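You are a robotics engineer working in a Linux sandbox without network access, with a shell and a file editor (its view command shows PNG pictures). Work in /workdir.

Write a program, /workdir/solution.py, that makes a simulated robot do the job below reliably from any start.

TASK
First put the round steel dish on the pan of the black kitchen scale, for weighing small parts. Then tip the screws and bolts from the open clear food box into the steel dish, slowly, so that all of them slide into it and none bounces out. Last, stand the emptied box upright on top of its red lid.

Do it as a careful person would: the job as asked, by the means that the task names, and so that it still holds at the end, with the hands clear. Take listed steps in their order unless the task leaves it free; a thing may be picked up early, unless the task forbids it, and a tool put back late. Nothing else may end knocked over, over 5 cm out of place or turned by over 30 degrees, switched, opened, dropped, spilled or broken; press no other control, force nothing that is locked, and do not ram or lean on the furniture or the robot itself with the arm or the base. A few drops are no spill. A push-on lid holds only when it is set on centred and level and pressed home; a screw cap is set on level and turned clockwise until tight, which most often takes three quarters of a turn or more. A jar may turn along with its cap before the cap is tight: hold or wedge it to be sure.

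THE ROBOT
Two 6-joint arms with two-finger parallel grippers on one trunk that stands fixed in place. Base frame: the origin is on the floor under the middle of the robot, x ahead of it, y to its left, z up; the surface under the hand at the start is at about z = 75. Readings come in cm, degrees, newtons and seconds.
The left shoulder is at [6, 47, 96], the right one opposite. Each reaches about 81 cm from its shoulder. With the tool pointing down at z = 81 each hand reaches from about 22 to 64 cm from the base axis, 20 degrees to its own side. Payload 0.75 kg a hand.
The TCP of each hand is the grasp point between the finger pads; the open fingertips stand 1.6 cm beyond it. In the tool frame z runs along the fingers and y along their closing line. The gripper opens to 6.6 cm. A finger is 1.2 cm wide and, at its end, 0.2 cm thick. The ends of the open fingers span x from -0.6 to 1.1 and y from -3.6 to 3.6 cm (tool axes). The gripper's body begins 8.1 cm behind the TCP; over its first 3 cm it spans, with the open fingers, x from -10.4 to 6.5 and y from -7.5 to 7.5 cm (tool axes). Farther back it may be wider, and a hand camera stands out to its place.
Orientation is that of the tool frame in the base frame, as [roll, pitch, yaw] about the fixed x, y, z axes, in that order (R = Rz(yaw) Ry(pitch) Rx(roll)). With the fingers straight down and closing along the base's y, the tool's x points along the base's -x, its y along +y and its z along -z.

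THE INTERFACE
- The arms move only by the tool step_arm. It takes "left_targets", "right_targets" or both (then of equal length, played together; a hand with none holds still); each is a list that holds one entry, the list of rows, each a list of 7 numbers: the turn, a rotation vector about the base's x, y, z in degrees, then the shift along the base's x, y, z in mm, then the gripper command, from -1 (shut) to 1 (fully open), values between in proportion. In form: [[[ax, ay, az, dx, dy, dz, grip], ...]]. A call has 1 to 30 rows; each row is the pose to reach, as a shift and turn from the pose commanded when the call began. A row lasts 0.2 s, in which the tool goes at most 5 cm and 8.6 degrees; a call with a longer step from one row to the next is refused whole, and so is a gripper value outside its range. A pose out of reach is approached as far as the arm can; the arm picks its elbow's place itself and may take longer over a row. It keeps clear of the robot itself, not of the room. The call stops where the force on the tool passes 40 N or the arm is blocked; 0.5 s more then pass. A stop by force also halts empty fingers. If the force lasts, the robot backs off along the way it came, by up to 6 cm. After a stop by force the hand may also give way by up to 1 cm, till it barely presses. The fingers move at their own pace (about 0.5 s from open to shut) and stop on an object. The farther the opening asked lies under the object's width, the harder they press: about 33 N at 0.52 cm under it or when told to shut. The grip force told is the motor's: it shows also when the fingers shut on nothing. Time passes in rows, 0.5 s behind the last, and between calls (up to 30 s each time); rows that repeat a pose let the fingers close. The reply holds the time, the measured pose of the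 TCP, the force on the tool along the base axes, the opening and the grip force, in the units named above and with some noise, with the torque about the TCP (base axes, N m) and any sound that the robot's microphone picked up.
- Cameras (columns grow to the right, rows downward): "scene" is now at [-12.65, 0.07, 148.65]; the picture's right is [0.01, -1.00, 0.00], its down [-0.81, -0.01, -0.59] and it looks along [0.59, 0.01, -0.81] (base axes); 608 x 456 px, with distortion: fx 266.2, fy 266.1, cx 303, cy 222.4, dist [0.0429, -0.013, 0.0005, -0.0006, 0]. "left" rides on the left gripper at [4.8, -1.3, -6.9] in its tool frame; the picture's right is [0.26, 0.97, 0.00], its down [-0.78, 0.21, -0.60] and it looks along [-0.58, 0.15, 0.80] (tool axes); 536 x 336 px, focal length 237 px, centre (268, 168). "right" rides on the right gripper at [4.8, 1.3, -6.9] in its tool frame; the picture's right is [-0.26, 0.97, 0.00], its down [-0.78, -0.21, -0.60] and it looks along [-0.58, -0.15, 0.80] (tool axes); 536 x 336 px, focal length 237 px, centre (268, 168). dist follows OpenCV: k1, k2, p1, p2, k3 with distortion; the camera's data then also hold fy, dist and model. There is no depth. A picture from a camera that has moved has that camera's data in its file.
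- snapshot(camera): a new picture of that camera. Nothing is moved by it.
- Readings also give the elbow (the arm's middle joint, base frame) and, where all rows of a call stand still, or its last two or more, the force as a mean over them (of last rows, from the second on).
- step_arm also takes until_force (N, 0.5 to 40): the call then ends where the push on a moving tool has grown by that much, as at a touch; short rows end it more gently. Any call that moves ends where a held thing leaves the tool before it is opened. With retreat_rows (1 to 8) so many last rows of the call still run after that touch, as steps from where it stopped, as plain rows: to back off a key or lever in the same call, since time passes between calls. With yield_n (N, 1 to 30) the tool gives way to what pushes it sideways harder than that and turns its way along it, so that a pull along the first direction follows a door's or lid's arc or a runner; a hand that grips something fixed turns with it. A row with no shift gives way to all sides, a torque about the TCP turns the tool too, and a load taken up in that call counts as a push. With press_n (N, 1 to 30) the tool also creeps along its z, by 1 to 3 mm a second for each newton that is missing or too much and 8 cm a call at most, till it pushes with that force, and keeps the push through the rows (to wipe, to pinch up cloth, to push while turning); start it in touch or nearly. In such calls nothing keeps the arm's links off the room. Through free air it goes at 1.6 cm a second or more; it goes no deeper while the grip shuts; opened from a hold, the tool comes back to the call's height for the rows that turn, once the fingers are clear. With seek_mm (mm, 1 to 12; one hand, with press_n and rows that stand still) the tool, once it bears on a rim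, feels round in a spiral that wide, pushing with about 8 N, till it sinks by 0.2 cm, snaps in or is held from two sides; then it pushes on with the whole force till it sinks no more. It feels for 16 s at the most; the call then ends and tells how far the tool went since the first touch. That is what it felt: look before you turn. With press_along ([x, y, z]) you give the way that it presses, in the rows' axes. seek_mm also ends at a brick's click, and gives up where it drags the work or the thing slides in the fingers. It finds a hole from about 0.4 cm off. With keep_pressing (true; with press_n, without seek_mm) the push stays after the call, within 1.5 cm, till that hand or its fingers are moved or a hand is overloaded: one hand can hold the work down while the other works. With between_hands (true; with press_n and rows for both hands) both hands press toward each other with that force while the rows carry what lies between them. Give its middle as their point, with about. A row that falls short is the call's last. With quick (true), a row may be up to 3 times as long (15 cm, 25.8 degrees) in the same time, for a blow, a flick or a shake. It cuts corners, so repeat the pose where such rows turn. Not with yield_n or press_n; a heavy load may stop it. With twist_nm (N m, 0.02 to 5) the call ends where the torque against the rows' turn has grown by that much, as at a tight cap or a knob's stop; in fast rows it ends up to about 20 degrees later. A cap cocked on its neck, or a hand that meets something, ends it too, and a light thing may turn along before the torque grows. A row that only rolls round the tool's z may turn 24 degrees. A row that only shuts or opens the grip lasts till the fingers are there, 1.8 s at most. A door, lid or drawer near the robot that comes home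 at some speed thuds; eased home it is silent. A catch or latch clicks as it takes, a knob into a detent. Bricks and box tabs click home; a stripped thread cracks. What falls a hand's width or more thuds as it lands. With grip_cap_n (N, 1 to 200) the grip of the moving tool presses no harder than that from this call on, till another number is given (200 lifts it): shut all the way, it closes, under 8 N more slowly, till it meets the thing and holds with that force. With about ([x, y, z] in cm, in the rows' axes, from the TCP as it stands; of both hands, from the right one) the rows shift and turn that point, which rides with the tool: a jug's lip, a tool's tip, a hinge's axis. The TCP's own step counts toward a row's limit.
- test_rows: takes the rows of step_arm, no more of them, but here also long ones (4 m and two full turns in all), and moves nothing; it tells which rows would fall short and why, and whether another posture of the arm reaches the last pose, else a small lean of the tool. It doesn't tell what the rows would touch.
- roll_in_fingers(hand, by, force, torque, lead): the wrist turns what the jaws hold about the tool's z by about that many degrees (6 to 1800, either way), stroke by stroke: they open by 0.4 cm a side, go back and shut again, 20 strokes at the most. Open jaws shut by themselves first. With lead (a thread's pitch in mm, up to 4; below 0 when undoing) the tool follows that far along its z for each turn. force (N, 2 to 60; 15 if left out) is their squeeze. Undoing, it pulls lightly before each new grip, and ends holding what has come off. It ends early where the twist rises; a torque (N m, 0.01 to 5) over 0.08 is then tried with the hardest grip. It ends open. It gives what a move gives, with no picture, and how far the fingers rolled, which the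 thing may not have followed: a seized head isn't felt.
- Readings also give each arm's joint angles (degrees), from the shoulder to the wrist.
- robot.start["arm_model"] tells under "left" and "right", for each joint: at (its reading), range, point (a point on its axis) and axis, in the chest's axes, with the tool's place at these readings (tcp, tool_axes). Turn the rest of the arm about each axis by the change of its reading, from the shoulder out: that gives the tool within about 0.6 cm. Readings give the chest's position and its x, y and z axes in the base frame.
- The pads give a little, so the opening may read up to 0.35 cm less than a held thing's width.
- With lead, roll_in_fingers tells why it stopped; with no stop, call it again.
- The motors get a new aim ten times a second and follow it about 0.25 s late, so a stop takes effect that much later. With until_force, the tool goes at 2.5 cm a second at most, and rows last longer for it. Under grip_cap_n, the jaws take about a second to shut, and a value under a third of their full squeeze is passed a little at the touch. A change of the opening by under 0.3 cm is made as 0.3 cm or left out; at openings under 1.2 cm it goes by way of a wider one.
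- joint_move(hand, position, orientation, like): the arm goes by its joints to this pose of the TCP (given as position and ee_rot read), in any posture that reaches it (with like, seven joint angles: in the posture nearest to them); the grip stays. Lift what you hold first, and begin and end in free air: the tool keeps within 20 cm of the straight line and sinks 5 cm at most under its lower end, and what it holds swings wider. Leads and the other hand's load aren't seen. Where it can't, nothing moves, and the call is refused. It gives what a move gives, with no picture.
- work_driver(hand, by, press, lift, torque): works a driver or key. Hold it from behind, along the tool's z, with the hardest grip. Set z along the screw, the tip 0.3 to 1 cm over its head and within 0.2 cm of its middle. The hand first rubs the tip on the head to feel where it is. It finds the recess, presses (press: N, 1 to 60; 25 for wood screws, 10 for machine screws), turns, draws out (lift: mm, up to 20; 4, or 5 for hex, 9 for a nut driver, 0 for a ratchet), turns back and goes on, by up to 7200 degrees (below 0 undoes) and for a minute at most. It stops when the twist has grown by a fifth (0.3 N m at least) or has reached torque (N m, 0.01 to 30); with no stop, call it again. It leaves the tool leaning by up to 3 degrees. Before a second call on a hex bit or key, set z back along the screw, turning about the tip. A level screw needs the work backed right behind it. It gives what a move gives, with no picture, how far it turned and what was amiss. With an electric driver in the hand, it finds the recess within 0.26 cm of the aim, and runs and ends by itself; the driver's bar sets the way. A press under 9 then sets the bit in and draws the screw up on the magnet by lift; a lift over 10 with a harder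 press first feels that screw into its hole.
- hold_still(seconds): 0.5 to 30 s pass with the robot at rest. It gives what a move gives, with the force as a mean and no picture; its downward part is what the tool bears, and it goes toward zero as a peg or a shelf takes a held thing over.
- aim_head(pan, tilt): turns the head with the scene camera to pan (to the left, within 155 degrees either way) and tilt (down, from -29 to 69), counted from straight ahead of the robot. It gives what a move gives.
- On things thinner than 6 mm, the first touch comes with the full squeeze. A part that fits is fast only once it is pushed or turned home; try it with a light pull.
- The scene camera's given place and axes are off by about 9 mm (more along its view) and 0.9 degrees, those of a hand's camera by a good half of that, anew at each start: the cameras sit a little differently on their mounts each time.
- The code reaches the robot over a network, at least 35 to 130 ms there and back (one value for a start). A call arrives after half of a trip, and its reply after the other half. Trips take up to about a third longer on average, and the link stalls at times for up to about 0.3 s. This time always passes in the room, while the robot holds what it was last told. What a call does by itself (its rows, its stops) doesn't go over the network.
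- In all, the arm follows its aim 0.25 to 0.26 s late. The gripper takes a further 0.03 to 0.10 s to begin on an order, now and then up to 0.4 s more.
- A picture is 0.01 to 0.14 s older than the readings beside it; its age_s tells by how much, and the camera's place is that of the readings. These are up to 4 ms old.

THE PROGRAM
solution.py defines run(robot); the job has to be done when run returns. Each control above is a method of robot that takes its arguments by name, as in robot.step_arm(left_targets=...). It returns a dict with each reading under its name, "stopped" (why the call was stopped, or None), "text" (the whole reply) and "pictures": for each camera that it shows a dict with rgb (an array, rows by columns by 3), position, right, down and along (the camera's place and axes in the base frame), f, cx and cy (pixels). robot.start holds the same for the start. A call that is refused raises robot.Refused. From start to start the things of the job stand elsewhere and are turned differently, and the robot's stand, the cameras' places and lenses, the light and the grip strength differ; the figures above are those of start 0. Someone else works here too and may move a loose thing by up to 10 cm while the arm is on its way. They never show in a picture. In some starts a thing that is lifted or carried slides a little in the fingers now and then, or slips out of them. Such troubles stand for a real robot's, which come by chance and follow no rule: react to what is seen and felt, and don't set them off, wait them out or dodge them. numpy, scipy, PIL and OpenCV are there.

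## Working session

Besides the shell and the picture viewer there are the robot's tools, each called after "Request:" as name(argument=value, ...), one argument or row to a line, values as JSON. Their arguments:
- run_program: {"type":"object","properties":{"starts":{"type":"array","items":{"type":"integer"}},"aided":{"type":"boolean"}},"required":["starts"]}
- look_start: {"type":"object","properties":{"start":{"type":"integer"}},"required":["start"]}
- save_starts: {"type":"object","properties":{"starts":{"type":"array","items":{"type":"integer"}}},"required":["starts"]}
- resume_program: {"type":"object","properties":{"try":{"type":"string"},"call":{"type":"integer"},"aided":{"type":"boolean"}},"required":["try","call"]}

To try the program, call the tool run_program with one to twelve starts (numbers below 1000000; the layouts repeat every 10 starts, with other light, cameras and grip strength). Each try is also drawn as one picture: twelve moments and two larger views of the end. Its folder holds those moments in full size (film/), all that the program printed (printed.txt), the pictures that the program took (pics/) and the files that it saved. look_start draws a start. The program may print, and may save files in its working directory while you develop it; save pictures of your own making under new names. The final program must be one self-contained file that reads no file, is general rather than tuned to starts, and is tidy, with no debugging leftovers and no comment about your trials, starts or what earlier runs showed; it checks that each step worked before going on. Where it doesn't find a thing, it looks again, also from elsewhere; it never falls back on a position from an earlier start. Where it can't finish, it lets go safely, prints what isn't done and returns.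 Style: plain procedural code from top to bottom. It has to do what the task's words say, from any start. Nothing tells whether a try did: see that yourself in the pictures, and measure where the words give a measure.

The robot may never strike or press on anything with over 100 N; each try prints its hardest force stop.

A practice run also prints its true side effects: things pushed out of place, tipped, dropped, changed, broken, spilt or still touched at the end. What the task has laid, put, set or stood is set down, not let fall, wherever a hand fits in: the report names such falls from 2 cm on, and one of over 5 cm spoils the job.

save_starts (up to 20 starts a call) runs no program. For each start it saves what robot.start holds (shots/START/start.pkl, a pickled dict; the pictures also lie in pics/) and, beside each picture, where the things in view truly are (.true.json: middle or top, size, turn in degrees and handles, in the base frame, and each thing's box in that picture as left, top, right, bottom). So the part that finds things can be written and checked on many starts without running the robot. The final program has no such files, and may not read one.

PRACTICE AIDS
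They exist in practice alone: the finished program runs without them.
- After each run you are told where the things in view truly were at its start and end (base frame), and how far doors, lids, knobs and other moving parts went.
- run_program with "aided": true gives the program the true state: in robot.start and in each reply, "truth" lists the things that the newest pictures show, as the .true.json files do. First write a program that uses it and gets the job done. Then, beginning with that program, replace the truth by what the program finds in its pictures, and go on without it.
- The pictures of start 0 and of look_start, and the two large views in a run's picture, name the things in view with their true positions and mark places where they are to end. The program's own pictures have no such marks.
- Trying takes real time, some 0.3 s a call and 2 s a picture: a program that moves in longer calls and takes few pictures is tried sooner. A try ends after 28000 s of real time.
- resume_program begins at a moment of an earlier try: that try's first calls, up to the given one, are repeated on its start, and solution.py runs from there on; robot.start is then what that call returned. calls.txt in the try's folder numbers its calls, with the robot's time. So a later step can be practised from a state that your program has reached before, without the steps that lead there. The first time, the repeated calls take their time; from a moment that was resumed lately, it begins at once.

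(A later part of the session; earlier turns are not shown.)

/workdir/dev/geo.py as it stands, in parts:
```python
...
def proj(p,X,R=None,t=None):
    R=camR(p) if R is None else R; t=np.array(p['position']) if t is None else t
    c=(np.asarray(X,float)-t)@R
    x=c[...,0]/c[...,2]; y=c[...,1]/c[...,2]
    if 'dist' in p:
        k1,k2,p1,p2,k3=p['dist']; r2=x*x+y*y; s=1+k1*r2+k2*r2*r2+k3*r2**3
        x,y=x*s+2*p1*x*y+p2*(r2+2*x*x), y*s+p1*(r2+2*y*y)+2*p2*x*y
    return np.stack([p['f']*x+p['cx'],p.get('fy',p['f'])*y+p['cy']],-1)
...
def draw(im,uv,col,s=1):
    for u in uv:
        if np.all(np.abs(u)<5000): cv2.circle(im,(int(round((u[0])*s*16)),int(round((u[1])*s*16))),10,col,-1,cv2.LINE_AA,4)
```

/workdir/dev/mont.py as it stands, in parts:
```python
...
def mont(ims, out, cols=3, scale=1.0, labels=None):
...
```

```bash
cd /workdir; ls; ls dev runs; cat dev/lib.py; cat solution.py
```

```text
dev
m.png
m1.png
m2.png
m_left.png
m_right.png
pics
runs
shots
solution.py
start0
z.png
dev:
__pycache__
geo.py
kin.py
lib.py
mont.py
ov.py
plan.py
plan2.py

runs:
002_start0
003_start0
004_start0
005_start1
005_start2
005_start3
005_start4
005_start5
005_start6
006_start11
006_start7
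006_start8
006_start9
import numpy as np, pickle, time
from scipy.spatial.transform import Rotation as Rot
def rot(ax,a): return Rot.from_euler(ax,a,degrees=True)
DOWN=Rot.from_matrix(np.diag([-1.,1,-1]))
def down(yaw,pitch=0,lean=0):
    # pitch>0: fingers point forward (away from camera side); lean>0: fingers point to tool +y
    return rot('z',yaw)*rot('x',lean)*rot('y',-pitch)*DOWN
class B:
    def __init__(s,robot):
        s.robot=robot; s.r=robot.start; s.log=[]; s.grip={'left':1,'right':1}
        for h in s.grip:
            if s.r[h+'_opening']<3: s.grip[h]=-1
        s.cmd={h:s.pose(h) for h in s.grip}; s.truth=robot.start.get('truth')
    def pose(s,h):
        return np.array(s.r[h+'_position'],float), Rot.from_euler('xyz',s.r[h+'_ee_rot'],degrees=True)
    def rows(s,h,poses,grip=None,**kw):
        if grip is not None: s.grip[h]=grip
        for i in range(0,len(poses),30):
            p0,R0=s.cmd[h]
            rows=[[float(v) for v in [*(R*R0.inv()).as_rotvec(degrees=True),*((p-p0)*10),s.grip[h]]] for p,R in poses[i:i+30]]
            s.r=s.robot.step_arm(**{h+'_targets':[rows]},**kw)
            s.cmd[h]=poses[i:i+30][-1]; s.truth=s.r.get('truth')
            if s.r['stopped']:
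                print('STOP',s.r['stopped']); s.cmd[h]=s.pose(h); break
    def line(s,h,p,R,step=2.5,astep=6,**kw):
        p0,R0=s.cmd[h]; d=np.array(p)-p0; rv=(R*R0.inv()).as_rotvec(degrees=True)
        n=int(max(np.linalg.norm(d)/step,np.linalg.norm(rv)/astep,1)+.999)
        s.rows(h,[(p0+d*k/n,Rot.from_rotvec(rv*k/n,degrees=True)*R0) for k in range(1,n+1)],**kw)
    def show(s,h,tag=''):
        p1,R1=s.pose(h); p,R=s.cmd[h]
        print(tag,h,'t',s.r['time_s'],'pos',p1,'lag',np.round(p1-p,2),np.round((R1*R.inv()).as_rotvec(degrees=True),1),'F',s.r[h+'_wrist_force'],'open',s.r[h+'_opening'],s.r[h+'_grip_force'],[l for l in s.r['text'].split('\n') if not l.startswith(('left_','right_','left j','right j','chest','head','time_s'))])
    def move(s,h,p,R,fix=1,tag='',**kw):
        p=np.array(p,float)
        s.line(h,p,R,**kw)
        for _ in range(fix):
            p1,R1=s.pose(h); pc,Rc=s.cmd[h]
            if np.linalg.norm(p1-p)<.15 or s.r['stopped']: break
            s.line(h,pc+p-p1,R*R1.inv()*Rc)
        s.show(h,tag)
    def shift(s,h,d,tag='',**kw):
        pc,Rc=s.cmd[h]; s.line(h,pc+d,Rc,**kw); s.show(h,tag)
    def setgrip(s,h,g,n=3,**kw):
        s.rows(h,[s.cmd[h]]*n,grip=g,**kw); s.show(h,'grip')
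    def snap(s,c,tag=''):
        r=s.robot.snapshot(camera=c); s.truth=r.get('truth')
        s.log.append(dict(tag=tag,cam=c,pic=dict(r['pictures'][c]),r={k:v for k,v in s.r.items() if k!='pictures'},truth=s.truth))
        return r['pictures'][c]
    def T(s,name):
        t=s.truth['things'] if isinstance(s.truth,dict) else s.truth
        for x in t:
            if x['name']==name: return x
    def tell(s,*names):
        for n in names:
            x=s.T(n)
            print('   TRUE',n,x and (x['centre'],x['yaw'],x['tilt'],x['foot_top_z']))
    def screws(s):
        t=s.truth['things'] if isinstance(s.truth,dict) else s.truth
        print('   SCREWS',[(x['name'][:5],x['centre']) for x in t if x['name'].endswith(('bolt','screw'))])
    def save(s): pickle.dump(s.log,open('log.pkl','wb'))
import sys,os; sys.path.insert(0,'/workdir/dev')
from lib import *
def run(robot):
    b=B(robot); old=sys.stdout; sys.stdout=open('log.txt','w')
    try: go(b)
    finally: b.save(); sys.stdout.close(); sys.stdout=old
D='steel parts dish'; X='food box'
def C(b,n): return np.array(b.T(n)['centre'])
def go(b):
    b.move('left',[25,40,105],down(0),fix=0)
    b.move('right',[25,-40,105],down(0),fix=0)
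    b.robot.aim_head(pan=0,tilt=42); b.snap('scene','survey')
    for k in range(3):
        for j in range(3):
            c=C(b,D); R=down(0,0,23)
            g=np.array([c[0],c[1]-6.8,78.7]); z=R.as_matrix()[:,2]
            b.move('right',g-z*11+[-5,4,0],R,grip=1); b.snap('right','dishlook'); b.snap('scene','dishlook')
            b.move('right',g-z*5,R,grip=1); b.snap('right','dishnear');b.snap('scene','dishnear')
            if np.linalg.norm(C(b,D)-c)<.5: break
            print('MOVED dish')
        b.move('right',g,R,step=1,grip=.3); b.tell(D)
        b.setgrip('right',-1,4); b.tell(D)
        b.shift('right',[0,0,6.3],step=1); b.snap('right','dishup'); b.snap('scene','dishup'); b.tell(D)
        pan=np.array(b.T('kitchen scale pan')['top'])
        if b.r['right_opening']>.1:
            c2=C(b,D); p,_=b.pose('right')
            b.move('right',p+[pan[0]-c2[0],pan[1]-c2[1],0],R); b.tell(D)
        if b.r['right_opening']>.1: break
        print('LOST dish'); b.shift('right',[0,0,8],grip=0.3)
    b.snap('scene','dishover')
    pan=np.array(b.T('kitchen scale pan')['top']); c2=C(b,D)
    b.shift('right',[pan[0]-c2[0],pan[1]-c2[1],-2.2]); b.tell(D)
    b.shift('right',[0,0,-5],step=.2,until_force=5); b.tell(D); b.snap('scene','dishdown')
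    b.setgrip('right',-.3,4); b.tell(D)
    b.shift('right',-z*8); b.tell(D)
    dish=C(b,D)
    b.move('right',dish+[4,-16,12],down(112,18),fix=0,grip=1); b.snap('right','watch'); b.snap('scene','watch')
    yaw=15
    for k in range(3):
        for j in range(3):
            c=C(b,X); Rb=rot('z',b.T(X)['yaw'])
            G=(np.array([-2.5,-4.0,4.8]),rot('x',10)*down(0,25))
            pb=np.array([c[0],c[1],75.]); R=Rb*G[1]; g=pb+Rb.apply(G[0]); z=R.as_matrix()[:,2]
            b.move('left',g+R.apply([4,3,-11]),R,grip=1); b.snap('left','boxlook'); b.snap('scene','boxlook')
            b.move('left',g-z*5,R); b.snap('left','boxnear'); b.snap('scene','boxnear')
            if np.linalg.norm(C(b,X)-c)<.5: break
            print('MOVED box')
        b.move('left',g,R,step=1,grip=.3); b.tell(X)
        b.setgrip('left',-1,4); b.snap('left','boxshut'); b.snap('scene','boxshut'); b.tell(X)
        p,Rr=b.pose('left'); c=C(b,X); Rb=rot('z',b.T(X)['yaw']); pb=c-[0,0,3.05]
        G=(Rb.inv().apply(p-pb),Rb.inv()*Rr)
        def inhand():
            p,Rr=b.pose('left'); print('   INHAND',Rr.inv().apply(C(b,X)-p).round(1), 'worlderr',(C(b,X)-(p+(Rr*G[1].inv()).apply([0,0,3.05]-G[0]))).round(1))
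        inhand()
        b.shift('left',[0,0,9],step=1); b.tell(X); inhand(); b.snap('left','boxup'); b.snap('scene','boxup')
        if b.r['left_opening']>.1: break
        print('LOST box'); b.shift('left',[0,0,3],grip=0.3); b.screws()
    dish=C(b,D)
    u=np.array([1,1,0])/2**.5
    lip=np.array([5.6,2.0,6.1])+2.5*u; heel=np.array([5,1.6,0])+1.7*u
    def at(th,up=0):
        Rb=rot('z',yaw)*Rot.from_rotvec(np.cross([0,0,1],u)*th,degrees=True)
        a,h=Rb.apply([lip,heel]); pb=np.array([*dish[:2],79.4+up])-np.r_[(a+h)[:2]/2,min(a[2],h[2])]
        pb+=max(0,55-th)/55*np.array([-2,22,0])
        return Rb.apply(G[0])+pb,Rb*G[1],pb+Rb.apply([0,0,3.05])
    b.move('left',*at(5,5.5)[:2],fix=0,step=1.5,astep=3); b.tell(X); inhand()
    b.rows('left',[at(t,5.5)[:2] for t in np.arange(7,62,2)]); b.show('left'); b.snap('right','pour61high'); b.snap('scene','pour61high'); b.snap('left','pour61high'); b.tell(X); inhand()
    dish=C(b,D)
    bias=at(61,5.5)[2]-C(b,X)
    for up in (3,1.5,0.5):
        b.line('left',at(61,up)[0]+bias,at(61)[1],step=.5); err=at(61,up)[2]-C(b,X); bias+=err; print('down',up,err.round(1))
    b.snap('right','pour61')
    for t0 in range(61,120,4):
        b.rows('left',[(at(t)[0]+bias,at(t)[1]) for t in np.arange(t0+1,t0+4.1,1)])
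        err=at(t0+4)[2]-C(b,X); bias+=err*.7
        if t0 in(73,85,97,117): b.snap('right','pour%d'%(t0+4))
        if t0 in(85,117): b.snap('scene','pour%d'%(t0+4)); b.snap('left','pour%d'%(t0+4))
        print(t0+4,b.T(X)['tilt'],'err',err.round(1),b.r['left_opening'],b.T(D)['tilt'],end=''); b.screws()
    inhand()
    b.shift('left',[0,0,7])
    b.rows('left',[(at(t,6)[0]+bias,at(t)[1]) for t in np.arange(116,4,-4)]); b.show('left'); inhand()
    b.snap('right','poured'); b.screws(); b.snap('scene','poured')
    lid=C(b,'lid'); Rb=rot('z',-90); pb=np.array([lid[0],lid[1],81])
    b.move('left',Rb.apply(G[0])+pb,Rb*G[1]); b.tell(X,'lid'); print(b.r['left_joint angles']); inhand()
    b.move('right',dish+[6,-5,14],down(72,25),fix=0,grip=1)
    for c in ('right','left','scene'): b.snap(c,'lidover')
    d=C(b,'lid')-C(b,X); d[2]=-3
    b.shift('left',d); b.tell(X)
    d=C(b,'lid')-C(b,X); d[2]=-.5
    b.shift('left',d); b.tell(X)
    b.shift('left',[0,0,-4],step=.2,until_force=5); b.tell(X,'lid')
    for c in ('right','left','scene'): b.snap(c,'liddown')
    b.setgrip('left',-.3,4); b.tell(X,'lid')
    b.shift('left',b.pose('left')[1].apply([0,0,-7])); b.shift('left',b.pose('left')[1].apply([4,3,-5]),grip=1); b.tell(X,'lid',D)
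    for c in ('right','left','scene'): b.snap(c,'end')
```

```bash
cd /workdir; cat dev/geo.py dev/mont.py dev/kin.py; cat runs/006_start11/log.txt | head -150
```

```text
import numpy as np, cv2
from scipy.spatial.transform import Rotation as Rot
def camR(p): 
    M=np.array([p['right'],p['down'],p['along']],float).T
    return Rot.from_matrix(M).as_matrix()
def proj(p,X,R=None,t=None):
    R=camR(p) if R is None else R; t=np.array(p['position']) if t is None else t
    c=(np.asarray(X,float)-t)@R
    x=c[...,0]/c[...,2]; y=c[...,1]/c[...,2]
    if 'dist' in p:
        k1,k2,p1,p2,k3=p['dist']; r2=x*x+y*y; s=1+k1*r2+k2*r2*r2+k3*r2**3
        x,y=x*s+2*p1*x*y+p2*(r2+2*x*x), y*s+p1*(r2+2*y*y)+2*p2*x*y
    return np.stack([p['f']*x+p['cx'],p.get('fy',p['f'])*y+p['cy']],-1)
def rrect(L,W,r,z,n=120):
    pts=[]
    for k,(sx,sy) in enumerate([(1,1),(-1,1),(-1,-1),(1,-1)]):
        a=np.radians(np.linspace(90*k,90*k+90,12))
        pts+=list(np.c_[sx*(L/2-r)+r*np.cos(a),sy*(W/2-r)+r*np.sin(a)])
    pts=np.array(pts+[pts[0]]); s=np.r_[0,np.cumsum(np.linalg.norm(np.diff(pts,axis=0),axis=1))]
    u=np.linspace(0,s[-1],n,endpoint=False)
    return np.c_[np.interp(u,s,pts[:,0]),np.interp(u,s,pts[:,1]),np.full(n,z)]
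def place(P,x,y,yaw,z=75):
    return P@Rot.from_euler('z',yaw,degrees=True).as_matrix().T+[x,y,z]
def draw(im,uv,col,s=1):
    for u in uv:
        if np.all(np.abs(u)<5000): cv2.circle(im,(int(round((u[0])*s*16)),int(round((u[1])*s*16))),10,col,-1,cv2.LINE_AA,4)
import cv2, numpy as np, sys, glob
def mont(ims, out, cols=3, scale=1.0, labels=None):
    H=max(i.shape[0] for i in ims); W=max(i.shape[1] for i in ims)
    t=[]
    for k,i in enumerate(ims):
        a=np.zeros((H,W,3),np.uint8); a[:i.shape[0],:i.shape[1]]=i
        if labels: cv2.putText(a,str(labels[k]),(4,H-6),0,0.5,(0,255,0),1)
        t.append(a)
    while len(t)%cols: t.append(np.zeros((H,W,3),np.uint8))
    a=np.vstack([np.hstack(t[k:k+cols]) for k in range(0,len(t),cols)])
    if scale!=1: a=cv2.resize(a,None,fx=scale,fy=scale,interpolation=cv2.INTER_AREA if scale<1 else cv2.INTER_CUBIC)
    cv2.imwrite(out,a)
if __name__=='__main__':
    fs=sys.argv[4:]
    mont([cv2.imread(f) for f in fs],sys.argv[1],int(sys.argv[2]),float(sys.argv[3]),[f.split('/')[-1] for f in fs])
import numpy as np, pickle
from scipy.spatial.transform import Rotation as Rot
AM=pickle.load(open('/workdir/shots/0/start.pkl','rb'))['arm_model']
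IDX=[0,1,3,4,5,6]
def fk(h,q,jac=False):
    m=AM[h]; R=np.eye(3); t=np.zeros(3); A=[];P=[]
    for i,qi in zip(IDX,q):
        a=np.array(m['axis'][i]); a/=np.linalg.norm(a); p=np.array(m['point'][i])
        A.append(R@a); P.append(R@p+t+[0,0,96])
        r=Rot.from_rotvec(a*np.radians(qi-m['at'][i])).as_matrix()
        t=t+R@(p-r@p); R=R@r
    p=R@np.array(m['tcp'])+t+[0,0,96]; Rt=R@np.array(m['tool_axes']).T
    if jac:
        J=np.array([np.r_[np.cross(a,p-pp),a] for a,pp in zip(A,P)]).T
        return p,Rt,J,P
    return p,Rt
def ik(h,p,R,q0):
    q=np.array(q0,float); R=R.as_matrix() if hasattr(R,'as_matrix') else R
    W=np.r_[1,1,1,20,20,20]
    for it in range(40):
        pp,RR,J,_=fk(h,q,True)
        e=np.r_[p-pp,Rot.from_matrix(R@RR.T).as_rotvec()]*W
        if np.linalg.norm(e)<.02: break
        J=J*W[:,None]
        dq=np.degrees(J.T@np.linalg.solve(J@J.T+.3*np.eye(6),e)); q+=dq*min(1,15/np.abs(dq).max())
    return q,np.linalg.norm(e)
def home(h): return np.array(AM[h]['at'])[IDX]
 left t 3.0 pos [ 25.18  39.85 105.53] lag [ 0.18 -0.15  0.53] [-0.5 -0.3  0.1] F [10.2, -3.9, 4.7] open 6.61 0.1 []
 right t 5.8 pos [ 25.29 -39.89 105.49] lag [0.29 0.11 0.49] [ 0.3  0.1 -0. ] F [9.9, 4.5, 3.7] open 6.61 0.0 []
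 right t 10.2 pos [ 28.81 -34.89  88.68] lag [-0.04 -0.18  0.82] [ 0.8 -0.5 -0.4] F [1.7, -1.9, 6.3] open 6.61 0.0 []
 right t 12.5 pos [ 33.89 -36.56  83.25] lag [-0.57 -0.08  0.6 ] [ 0.7  0.1 -0.1] F [-10.5, -3.1, 3.9] open 6.61 0.1 []
 right t 15.2 pos [ 33.39 -34.45  78.54] lag [-0.44 -0.11  0.68] [ 0.9 -0.  -0.5] F [-6.8, -1.9, 4.9] open 4.29 0.1 []
   TRUE steel parts dish ([33.8, -27.7, 77.1], 20.0, 0, [75.0, 79.2])
grip right t 16.8 pos [ 33.35 -34.46  78.42] lag [-0.48 -0.12  0.56] [ 0.7  0.1 -0.3] F [-8.1, -2.7, 4.8] open 0.23 32.7 []
   TRUE steel parts dish ([32.9, -27.6, 77.4], 27.0, 4, [74.6, 80.2])
 right t 18.9 pos [ 32.98 -34.6   83.61] lag [-0.85 -0.26 -0.55] [ 0.2  1.9 -0.4] F [-1.7, -0.4, -14.3] open 0.23 33.2 []
   TRUE steel parts dish ([32.6, -27.7, 82.5], 27.0, 2, [80.0, 85.1])
 right t 23.0 pos [42.2  -7.87 83.5 ] lag [-0.44 -0.61 -0.37] [-0.2  0.3 -0.3] F [-13.2, -12.7, -0.6] open 0.23 33.5 []
   TRUE steel parts dish ([41.9, -0.8, 82.7], 27.0, 5, [79.8, 85.6])
 right t 23.9 pos [42.3  -7.79 81.87] lag [-0.24 -0.33  0.2 ] [-0.1 -0.1 -0.1] F [3.0, 2.9, 3.1] open 0.23 32.6 []
   TRUE steel parts dish ([41.9, -0.7, 81.0], 27.0, 5, [78.1, 84.0])
STOP stopped in row 12 (right hand): the force on the tool changed by as much as was asked; the commanded pose now lies on the row's line, as far along as the tool got
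 right t 26.9 pos [42.28 -7.79 80.05] lag [0. 0. 0.] [0. 0. 0.] F [4.0, 4.9, 0.2] open 0.23 33.5 ["stopped in row 12 (right hand): the force on the tool changed by as much as was asked; the commanded pose now lies on the row's line, as far along as the tool got"]
   TRUE steel parts dish ([41.9, -0.7, 79.3], 28.0, 6, [76.2, 82.4])
grip right t 28.6 pos [42.19 -7.81 80.03] lag [-0.09 -0.02 -0.02] [-0.1  0.4  0.1] F [-2.3, -0.4, -0.8] open 2.36 0.1 []
   TRUE steel parts dish ([42.1, -0.5, 78.9], 28.0, 0, [76.8, 81.0])
 right t 30.1 pos [ 42.15 -10.59  86.47] lag [-0.13  0.33 -0.94] [-0.6  1.2 -0.1] F [12.4, 11.2, -4.4] open 2.36 0.1 []
   TRUE steel parts dish ([42.1, -0.5, 78.9], 28.0, 0, [76.8, 81.0])
 right t 34.6 pos [ 45.96 -16.17  91.46] lag [-0.14  0.33  0.56] [-0.5  2.   0.1] F [-16.6, -7.7, -1.8] open 6.61 0.0 []
 left t 38.7 pos [27.19 15.37 88.44] lag [-0.23  0.54  0.27] [-0.  -0.1  0.2] F [-3.7, 13.3, 0.1] open 6.61 0.0 []
 left t 41.1 pos [33.54 13.   84.26] lag [-0.32  0.29  0.18] [-0.1 -0.  -0.3] F [-7.6, 13.4, 1.3] open 6.61 0.0 []
 left t 43.8 pos [35.24 14.22 79.57] lag [-0.38  0.19  0.32] [-0.6 -0.2 -0.2] F [-6.1, 9.1, 3.1] open 4.29 0.1 []
   TRUE food box ([38.0, 18.0, 78.0], 0.0, 0, [75.0, 81.1])
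grip left t 45.4 pos [35.26 14.32 79.52] lag [-0.36  0.29  0.27] [-0.2 -0.1 -0.2] F [-5.3, 11.1, 3.3] open 0.27 33.1 []
   TRUE food box ([37.4, 20.1, 78.1], 6.0, 1, [75.0, 81.2])
   INHAND [-0.9  5.4  3.1] worlderr [0. 0. 0.]
 left t 48.1 pos [35.16 14.58 86.77] lag [-0.46  0.55 -1.48] [ 1.6  1.  -0.2] F [-1.1, 3.1, -10.9] open 0.27 33.2 []
   TRUE food box ([37.1, 20.0, 85.2], 5.0, 3, [81.8, 88.6])
   INHAND [-0.7  5.   3.2] worlderr [-0.2 -0.4 -0.3]
 left t 50.0 pos [33.4   9.03 90.42] lag [-0.06  0.35  0.  ] [ 0.2 -0.1 -0.2] F [-6.6, 17.0, -2.2] open 0.27 33.0 []
   TRUE food box ([34.7, 14.4, 88.5], 13.0, 5, [84.6, 92.4])
   INHAND [-1.   4.9  3.1] worlderr [ 0.1 -0.5 -0. ]
 left t 56.2 pos [39.11 -4.65 95.89] lag [-0.04 -0.03 -1.85] [1.9 1.  0.8] F [15.5, -18.6, 1.6] open 0.27 33.4 []
   TRUE food box ([40.1, -2.6, 92.7], -5.0, 62, [83.6, 101.9])
   INHAND [-2.1  3.1  1.2] worlderr [ 2.  -0.5  2.5]
down 3 [-0.3 -0.3  0.5]
down 1.5 [-0.1  0.  -0.7]
down 0.5 [-0.1  0.  -0.8]
65 66 err [ 0.1  0.1 -0.3] 0.27 0   SCREWS [('brass', [38.8, -2.5, 81.7]), ('nylon', [41.2, -3.5, 81.4]), ('nylon', [36.8, -2.2, 83.2])]
69 70 err [-0.4 -0.1 -0.1] 0.27 0   SCREWS [('brass', [39.4, -2.3, 81.4]), ('nylon', [41.9, -3.3, 81.1]), ('nylon', [37.4, -2.0, 82.9])]
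73 74 err [-0.5 -0.1 -0.1] 0.27 0   SCREWS [('brass', [39.5, -2.2, 81.4]), ('nylon', [42.0, -3.2, 81.2]), ('nylon', [37.6, -1.8, 83.0])]
77 78 err [-0.3 -0.1 -0. ] 0.27 0   SCREWS [('steel', [41.7, -2.8, 80.7]), ('brass', [39.5, -2.0, 81.5]), ('nylon', [42.0, -3.0, 81.2]), ('nylon', [37.6, -1.5, 83.0])]
81 82 err [-0.4 -0.  -0.3] 0.27 0   SCREWS [('steel', [41.9, -2.8, 81.4]), ('brass', [39.7, -2.0, 82.1]), ('nylon', [42.2, -3.0, 81.9]), ('nylon', [37.9, -1.4, 83.7])]
85 86 err [-0.4 -0.2 -0.4] 0.27 0   SCREWS [('steel', [42.0, -2.6, 82.0]), ('brass', [39.9, -1.8, 82.7]), ('nylon', [42.4, -2.2, 82.0]), ('nylon', [38.1, -1.1, 84.3])]
89 90 err [-0.5 -0.1 -0.7] 0.27 0   SCREWS [('steel', [42.3, -2.6, 82.7]), ('brass', [40.2, -1.8, 83.4]), ('nylon', [42.7, -2.2, 82.7]), ('nylon', [38.4, -1.0, 85.0])]
93 94 err [-0.5 -0.2 -0.3] 0.27 0   SCREWS [('steel', [42.4, -2.4, 82.6]), ('brass', [40.3, -1.5, 83.3]), ('nylon', [43.5, 2.6, 81.4]), ('nylon', [38.5, -0.6, 84.9])]
97 98 err [-0.3 -0.2 -0. ] 0.27 0   SCREWS [('steel', [42.4, -2.2, 82.7]), ('brass', [40.3, -1.3, 83.4]), ('nylon', [41.2, 3.6, 78.5]), ('nylon', [38.5, -0.3, 84.9])]
101 102 err [-0.3 -0.1 -0.1] 0.27 0   SCREWS [('nylon', [40.3, 4.6, 78.5])]
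105 105 err [-0.3 -0.3  0.2] 0.27 0   SCREWS [('nylon', [40.3, 4.7, 78.5])]
109 109 err [-0.2 -0.2  0.1] 0.27 0   SCREWS [('nylon', [40.3, 4.7, 78.5])]
113 113 err [-0.2 -0.3  0.2] 0.27 0   SCREWS [('nylon', [40.3, 4.7, 78.5])]
117 117 err [ 0.1 -0.3  0.3] 0.27 0   SCREWS [('nylon', [40.3, 4.7, 78.5])]
121 121 err [-0.1 -0.3  0.2] 0.27 0   SCREWS [('steel', [42.8, 4.1, 78.8]), ('nylon', [41.0, 2.6, 78.5]), ('nylon', [40.3, 4.7, 78.5])]
   INHAND [-2.8 -0.2  0.5] worlderr [5.8 1.3 2.6]
 left t 85.5 pos [40.33  5.36 94.73] lag [-0.16 -0.07 -1.64] [1.3 2.5 0.6] F [14.1, -8.1, -9.4] open 0.27 33.0 []
 left t 92.0 pos [28.37  6.45 87.9 ] lag [-0.07  0.2  -1.16] [1.2 0.4 0.1] F [5.0, -11.2, -5.9] open 0.27 32.7 []
   INHAND [-1.1  5.   3.1] worlderr [ 0.3 -0.4  0.1]
   SCREWS [('steel', [42.8, 4.1, 78.8]), ('nylon', [41.0, 2.6, 78.5]), ('nylon', [40.3, 4.7, 78.5])]
 left t 97.3 pos [51.34 22.63 85.41] lag [-0.73  0.17 -0.2 ] [ 0.4  2.4 -0.2] F [-16.4, 4.5, 2.3] open 0.27 33.4 []
   TRUE food box ([56.0, 20.3, 85.8], -92.0, 10, [81.5, 90.2])
   TRUE lid ([57.0, 19.9, 76.3], -90.0, 3, [75.0, 77.7])
[19.9, 30.5, 0.0, 90.7, 30.3, 47.6, -97.3]
   INHAND [-1.4  4.9  1.2] worlderr [-0.8  0.4  1.9]
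 right t 99.3 pos [48.03 -5.57 93.31] lag [-0.07 -0.07  0.41] [-0.1  1.7  0.6] F [-15.5, -13.2, -1.6] open 6.61 0.1 []
 left t 100.7 pos [52.33 22.35 82.44] lag [-0.64  0.29 -0.17] [ 0.3  2.5 -0.1] F [-15.4, 5.7, 3.5] open 0.27 33.1 []
   TRUE food box ([57.1, 20.1, 82.8], -92.0, 10, [78.5, 87.2])
 left t 101.5 pos [52.45 22.21 82.04] lag [-0.42  0.35 -0.07] [0.2 2.3 0.1] F [-11.3, 4.5, 3.7] open 0.27 32.8 []
   TRUE food box ([57.3, 20.0, 82.4], -92.0, 10, [78.1, 86.8])
STOP stopped in row 9 (left hand): the force on the tool changed by as much as was asked; the commanded pose now lies on the row's line, as far along as the tool got
 left t 103.9 pos [52.74 22.1  80.96] lag [0. 0. 0.] [0. 0. 0.] F [1.4, -1.7, -0.8] open 0.27 33.2 ["stopped in row 9 (left hand): the force on the tool changed by as much as was asked; the commanded pose now lies on the row's line, as far along as the tool got"]
   TRUE food box ([57.6, 19.9, 81.4], -92.0, 10, [77.0, 85.8])
   TRUE lid ([57.0, 19.9, 76.3], -90.0, 3, [75.0, 77.7])
grip left t 106.1 pos [52.63 22.1  80.89] lag [-0.11  0.   -0.07] [0.2 0.2 0.1] F [5.9, -0.7, -2.7] open 2.36 0.1 []
   TRUE food box ([57.4, 19.4, 80.1], -91.0, 4, [76.5, 83.7])
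   TRUE lid ([57.0, 19.9, 76.3], -90.0, 3, [75.0, 77.7])
 left t 107.3 pos [51.78 24.8  86.47] lag [-0.14 -0.35 -0.74] [ 0.3  1.  -0.2] F [17.2, -5.4, -3.8] open 2.36 0.0 []
 left t 108.5 pos [54.62 30.26 89.97] lag [-0.42 -0.29 -0.57] [-0.1  1.5  0.2] F [-10.4, 1.2, -4.4] open 6.54 0.1 []
   TRUE food box ([57.4, 19.4, 80.1], -91.0, 4, [76.5, 83.7])
   TRUE lid ([57.0, 19.9, 76.3], -90.0, 3, [75.0, 77.7])
   TRUE steel parts dish ([42.1, -0.5, 78.9], 28.0, 0, [76.8, 81.0])
```

```bash
cd /workdir; cat > dev/showlog.py <<'E'
import sys,pickle,cv2,numpy as np
sys.path.insert(0,'/workdir/dev')
from mont import mont
def show(run,sel,out,cols=3,scale=1):
    L=pickle.load(open(f'/workdir/runs/{run}/log.pkl','rb'))
    ims=[];lab=[]
    for i,e in enumerate(L):
        if sel(e): ims.append(e['pic']['rgb'][...,::-1].copy()); lab.append(f"{i} {e['tag']} {e['cam']}")
    mont(ims,out,cols,scale,lab)
if __name__=='__main__':
    run,cam=sys.argv[1:3]; tags=sys.argv[3:]
    show(run,lambda e:e['cam']==cam and (not tags or e['tag'] in tags),'/workdir/m.png')
E
python3 dev/showlog.py 006_start11 left
```

```text
(no output)
```

View /workdir/m.png

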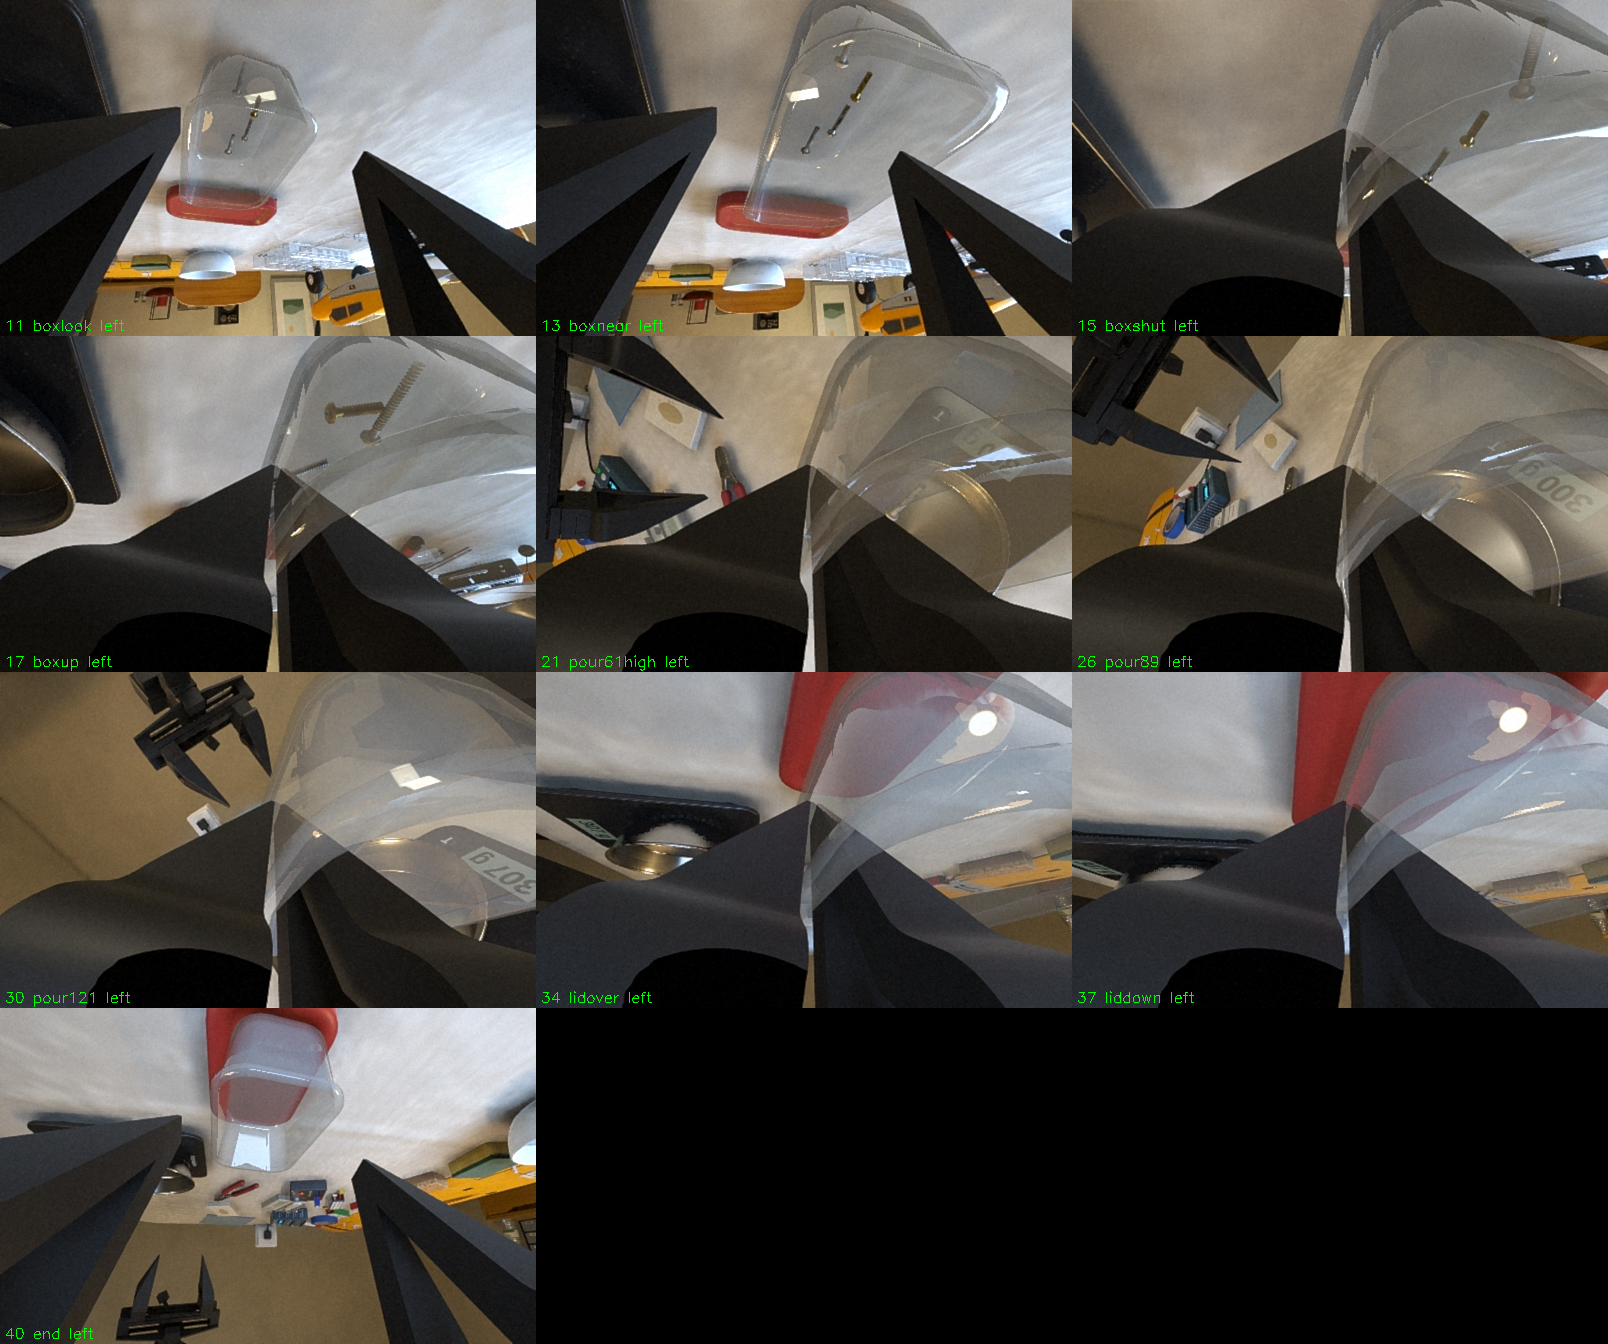

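```bash
cd /workdir; for s in 7 8 9 11; do echo == $s; grep INHAND runs/006_start$s/log.txt; done
cat > dev/t1.py <<'E'
import sys,pickle,cv2,numpy as np
sys.path.insert(0,'/workdir/dev')
from mont import mont
from geo import *
from scipy.spatial.transform import Rotation as Rot
run=sys.argv[1]
L=pickle.load(open(f'/workdir/runs/{run}/log.pkl','rb'))
ims=[];lab=[]
for i,e in enumerate(L):
    if e['cam']=='scene' and e['tag'] in ('boxshut','boxup','pour61high','pour89','pour121','lidover'):
        im=e['pic']['rgb'][...,::-1].copy(); s=2.5
        im=cv2.resize(im,None,fx=s,fy=s,interpolation=cv2.INTER_CUBIC)
        for h in('left','right'):
            p=np.array(e['r'][h+'_position']); R=Rot.from_euler('xyz',e['r'][h+'_ee_rot'],degrees=True)
            P=p+R.apply([[0,0,z] for z in np.arange(-8,1.7,.4)])
            draw(im,proj(e['pic'],P)+.5,(0,255,0),s)
        t=e['truth']['things'] if isinstance(e['truth'],dict) else e['truth']
        for x in t:
            if x['name']=='food box': draw(im,proj(e['pic'],np.array([x['centre']]))+.5,(0,0,255),s); print(e['tag'],x,e['r']['left_position'],e['r']['left_joint angles'])
        ims.append(im[300:850,400:1050]); lab.append(e['tag'])
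mont(ims,'/workdir/m.png',3,1,lab)
E
python3 dev/t1.py 006_start11
```

```text
== 7
   INHAND [-1.6  3.4  2.9] worlderr [0. 0. 0.]
   INHAND [-1.7  3.5  2.9] worlderr [0.1 0.1 0. ]
   INHAND [-1.7  3.5  3. ] worlderr [0.  0.1 0. ]
   INHAND [-1.4  4.   3.3] worlderr [-0.5  0.2 -0.5]
   INHAND [-1.1  4.5  3.6] worlderr [-1.3 -0.3 -0.3]
   INHAND [-1.6  3.5  3. ] worlderr [-0.   0.1 -0. ]
   INHAND [-1.2  3.2  3.6] worlderr [-0.1  0.1 -0.8]
== 8
   INHAND [-1.1  3.5  3.1] worlderr [0. 0. 0.]
   INHAND [-1.2  3.4  3.2] worlderr [ 0.1 -0.1 -0. ]
   INHAND [-1.1  3.4  3.2] worlderr [ 0.  -0.  -0.1]
   INHAND [-1.5  3.4  3.2] worlderr [ 0.4 -0.  -0.1]
   INHAND [-1.9  3.5  3.1] worlderr [ 0.5 -0.2 -0.6]
   INHAND [-1.1  3.4  3.2] worlderr [-0.  -0.1 -0. ]
   INHAND [-1.5  3.9  3. ] worlderr [ 0.3 -0.3  0.4]
== 9
   INHAND [-2.   3.1  3. ] worlderr [0. 0. 0.]
   INHAND [-2.   3.3  3.1] worlderr [ 0.1  0.2 -0. ]
   INHAND [-1.9  3.3  3. ] worlderr [-0.1  0.2 -0. ]
   INHAND [-1.5  3.7  3.5] worlderr [-0.8  0.1 -0.5]
   INHAND [-1.3  4.5  3.7] worlderr [-1.7 -0.1 -0.2]
   INHAND [-1.9  3.3  3. ] worlderr [-0.1  0.2 -0. ]
   INHAND [-1.6  3.1  3.6] worlderr [ 0.1  0.1 -0.7]
== 11
   INHAND [-0.9  5.4  3.1] worlderr [0. 0. 0.]
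   INHAND [-0.7  5.   3.2] worlderr [-0.2 -0.4 -0.3]
   INHAND [-1.   4.9  3.1] worlderr [ 0.1 -0.5 -0. ]
   INHAND [-2.1  3.1  1.2] worlderr [ 2.  -0.5  2.5]
   INHAND [-2.8 -0.2  0.5] worlderr [5.8 1.3 2.6]
   INHAND [-1.1  5.   3.1] worlderr [ 0.3 -0.4  0.1]
   INHAND [-1.4  4.9  1.2] worlderr [-0.8  0.4  1.9]
boxshut {'name': 'food box', 'centre': [37.4, 20.1, 78.1], 'size': [16.2, 9.0, 6.1], 'yaw': 6.0, 'tilt': 1, 'foot_top_z': [75.0, 81.2]} [35.26, 14.32, 79.52] [59.9, 30.9, 0.0, 104.4, -37.5, 47.0, 84.0]
boxup {'name': 'food box', 'centre': [37.1, 20.0, 85.2], 'size': [16.2, 9.0, 6.1], 'yaw': 5.0, 'tilt': 3, 'foot_top_z': [81.8, 88.6]} [35.16, 14.58, 86.77] [59.8, 22.7, 0.0, 101.1, -31.5, 58.1, 74.1]
pour61high {'name': 'food box', 'centre': [40.1, -2.6, 92.7], 'size': [16.2, 9.0, 6.1], 'yaw': -5.0, 'tilt': 62, 'foot_top_z': [83.6, 101.9]} [39.11, -4.65, 95.89] [48.4, 38.7, 0.0, 58.9, 33.0, 61.6, 52.4]
pour89 {'name': 'food box', 'centre': [40.4, 0.7, 87.9], 'size': [16.2, 9.0, 6.1], 'yaw': -22.0, 'tilt': 90, 'foot_top_z': [79.3, 96.5]} [38.52, 0.62, 90.71] [37.8, 36.7, 0.0, 89.0, 81.0, 58.2, 5.2]
pour121 {'name': 'food box', 'centre': [41.9, 4.2, 87.5], 'size': [16.2, 9.0, 6.1], 'yaw': -44.0, 'tilt': 121, 'foot_top_z': [78.5, 96.5]} [40.04, 5.47, 89.18] [29.6, 50.4, 0.0, 91.3, 104.3, 86.7, -10.1]
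lidover {'name': 'food box', 'centre': [56.1, 20.3, 85.9], 'size': [16.2, 9.0, 6.1], 'yaw': -92.0, 'tilt': 10, 'foot_top_z': [81.5, 90.3]} [51.46, 22.61, 85.46] [19.9, 30.5, 0.0, 90.6, 30.3, 47.6, -97.3]
```

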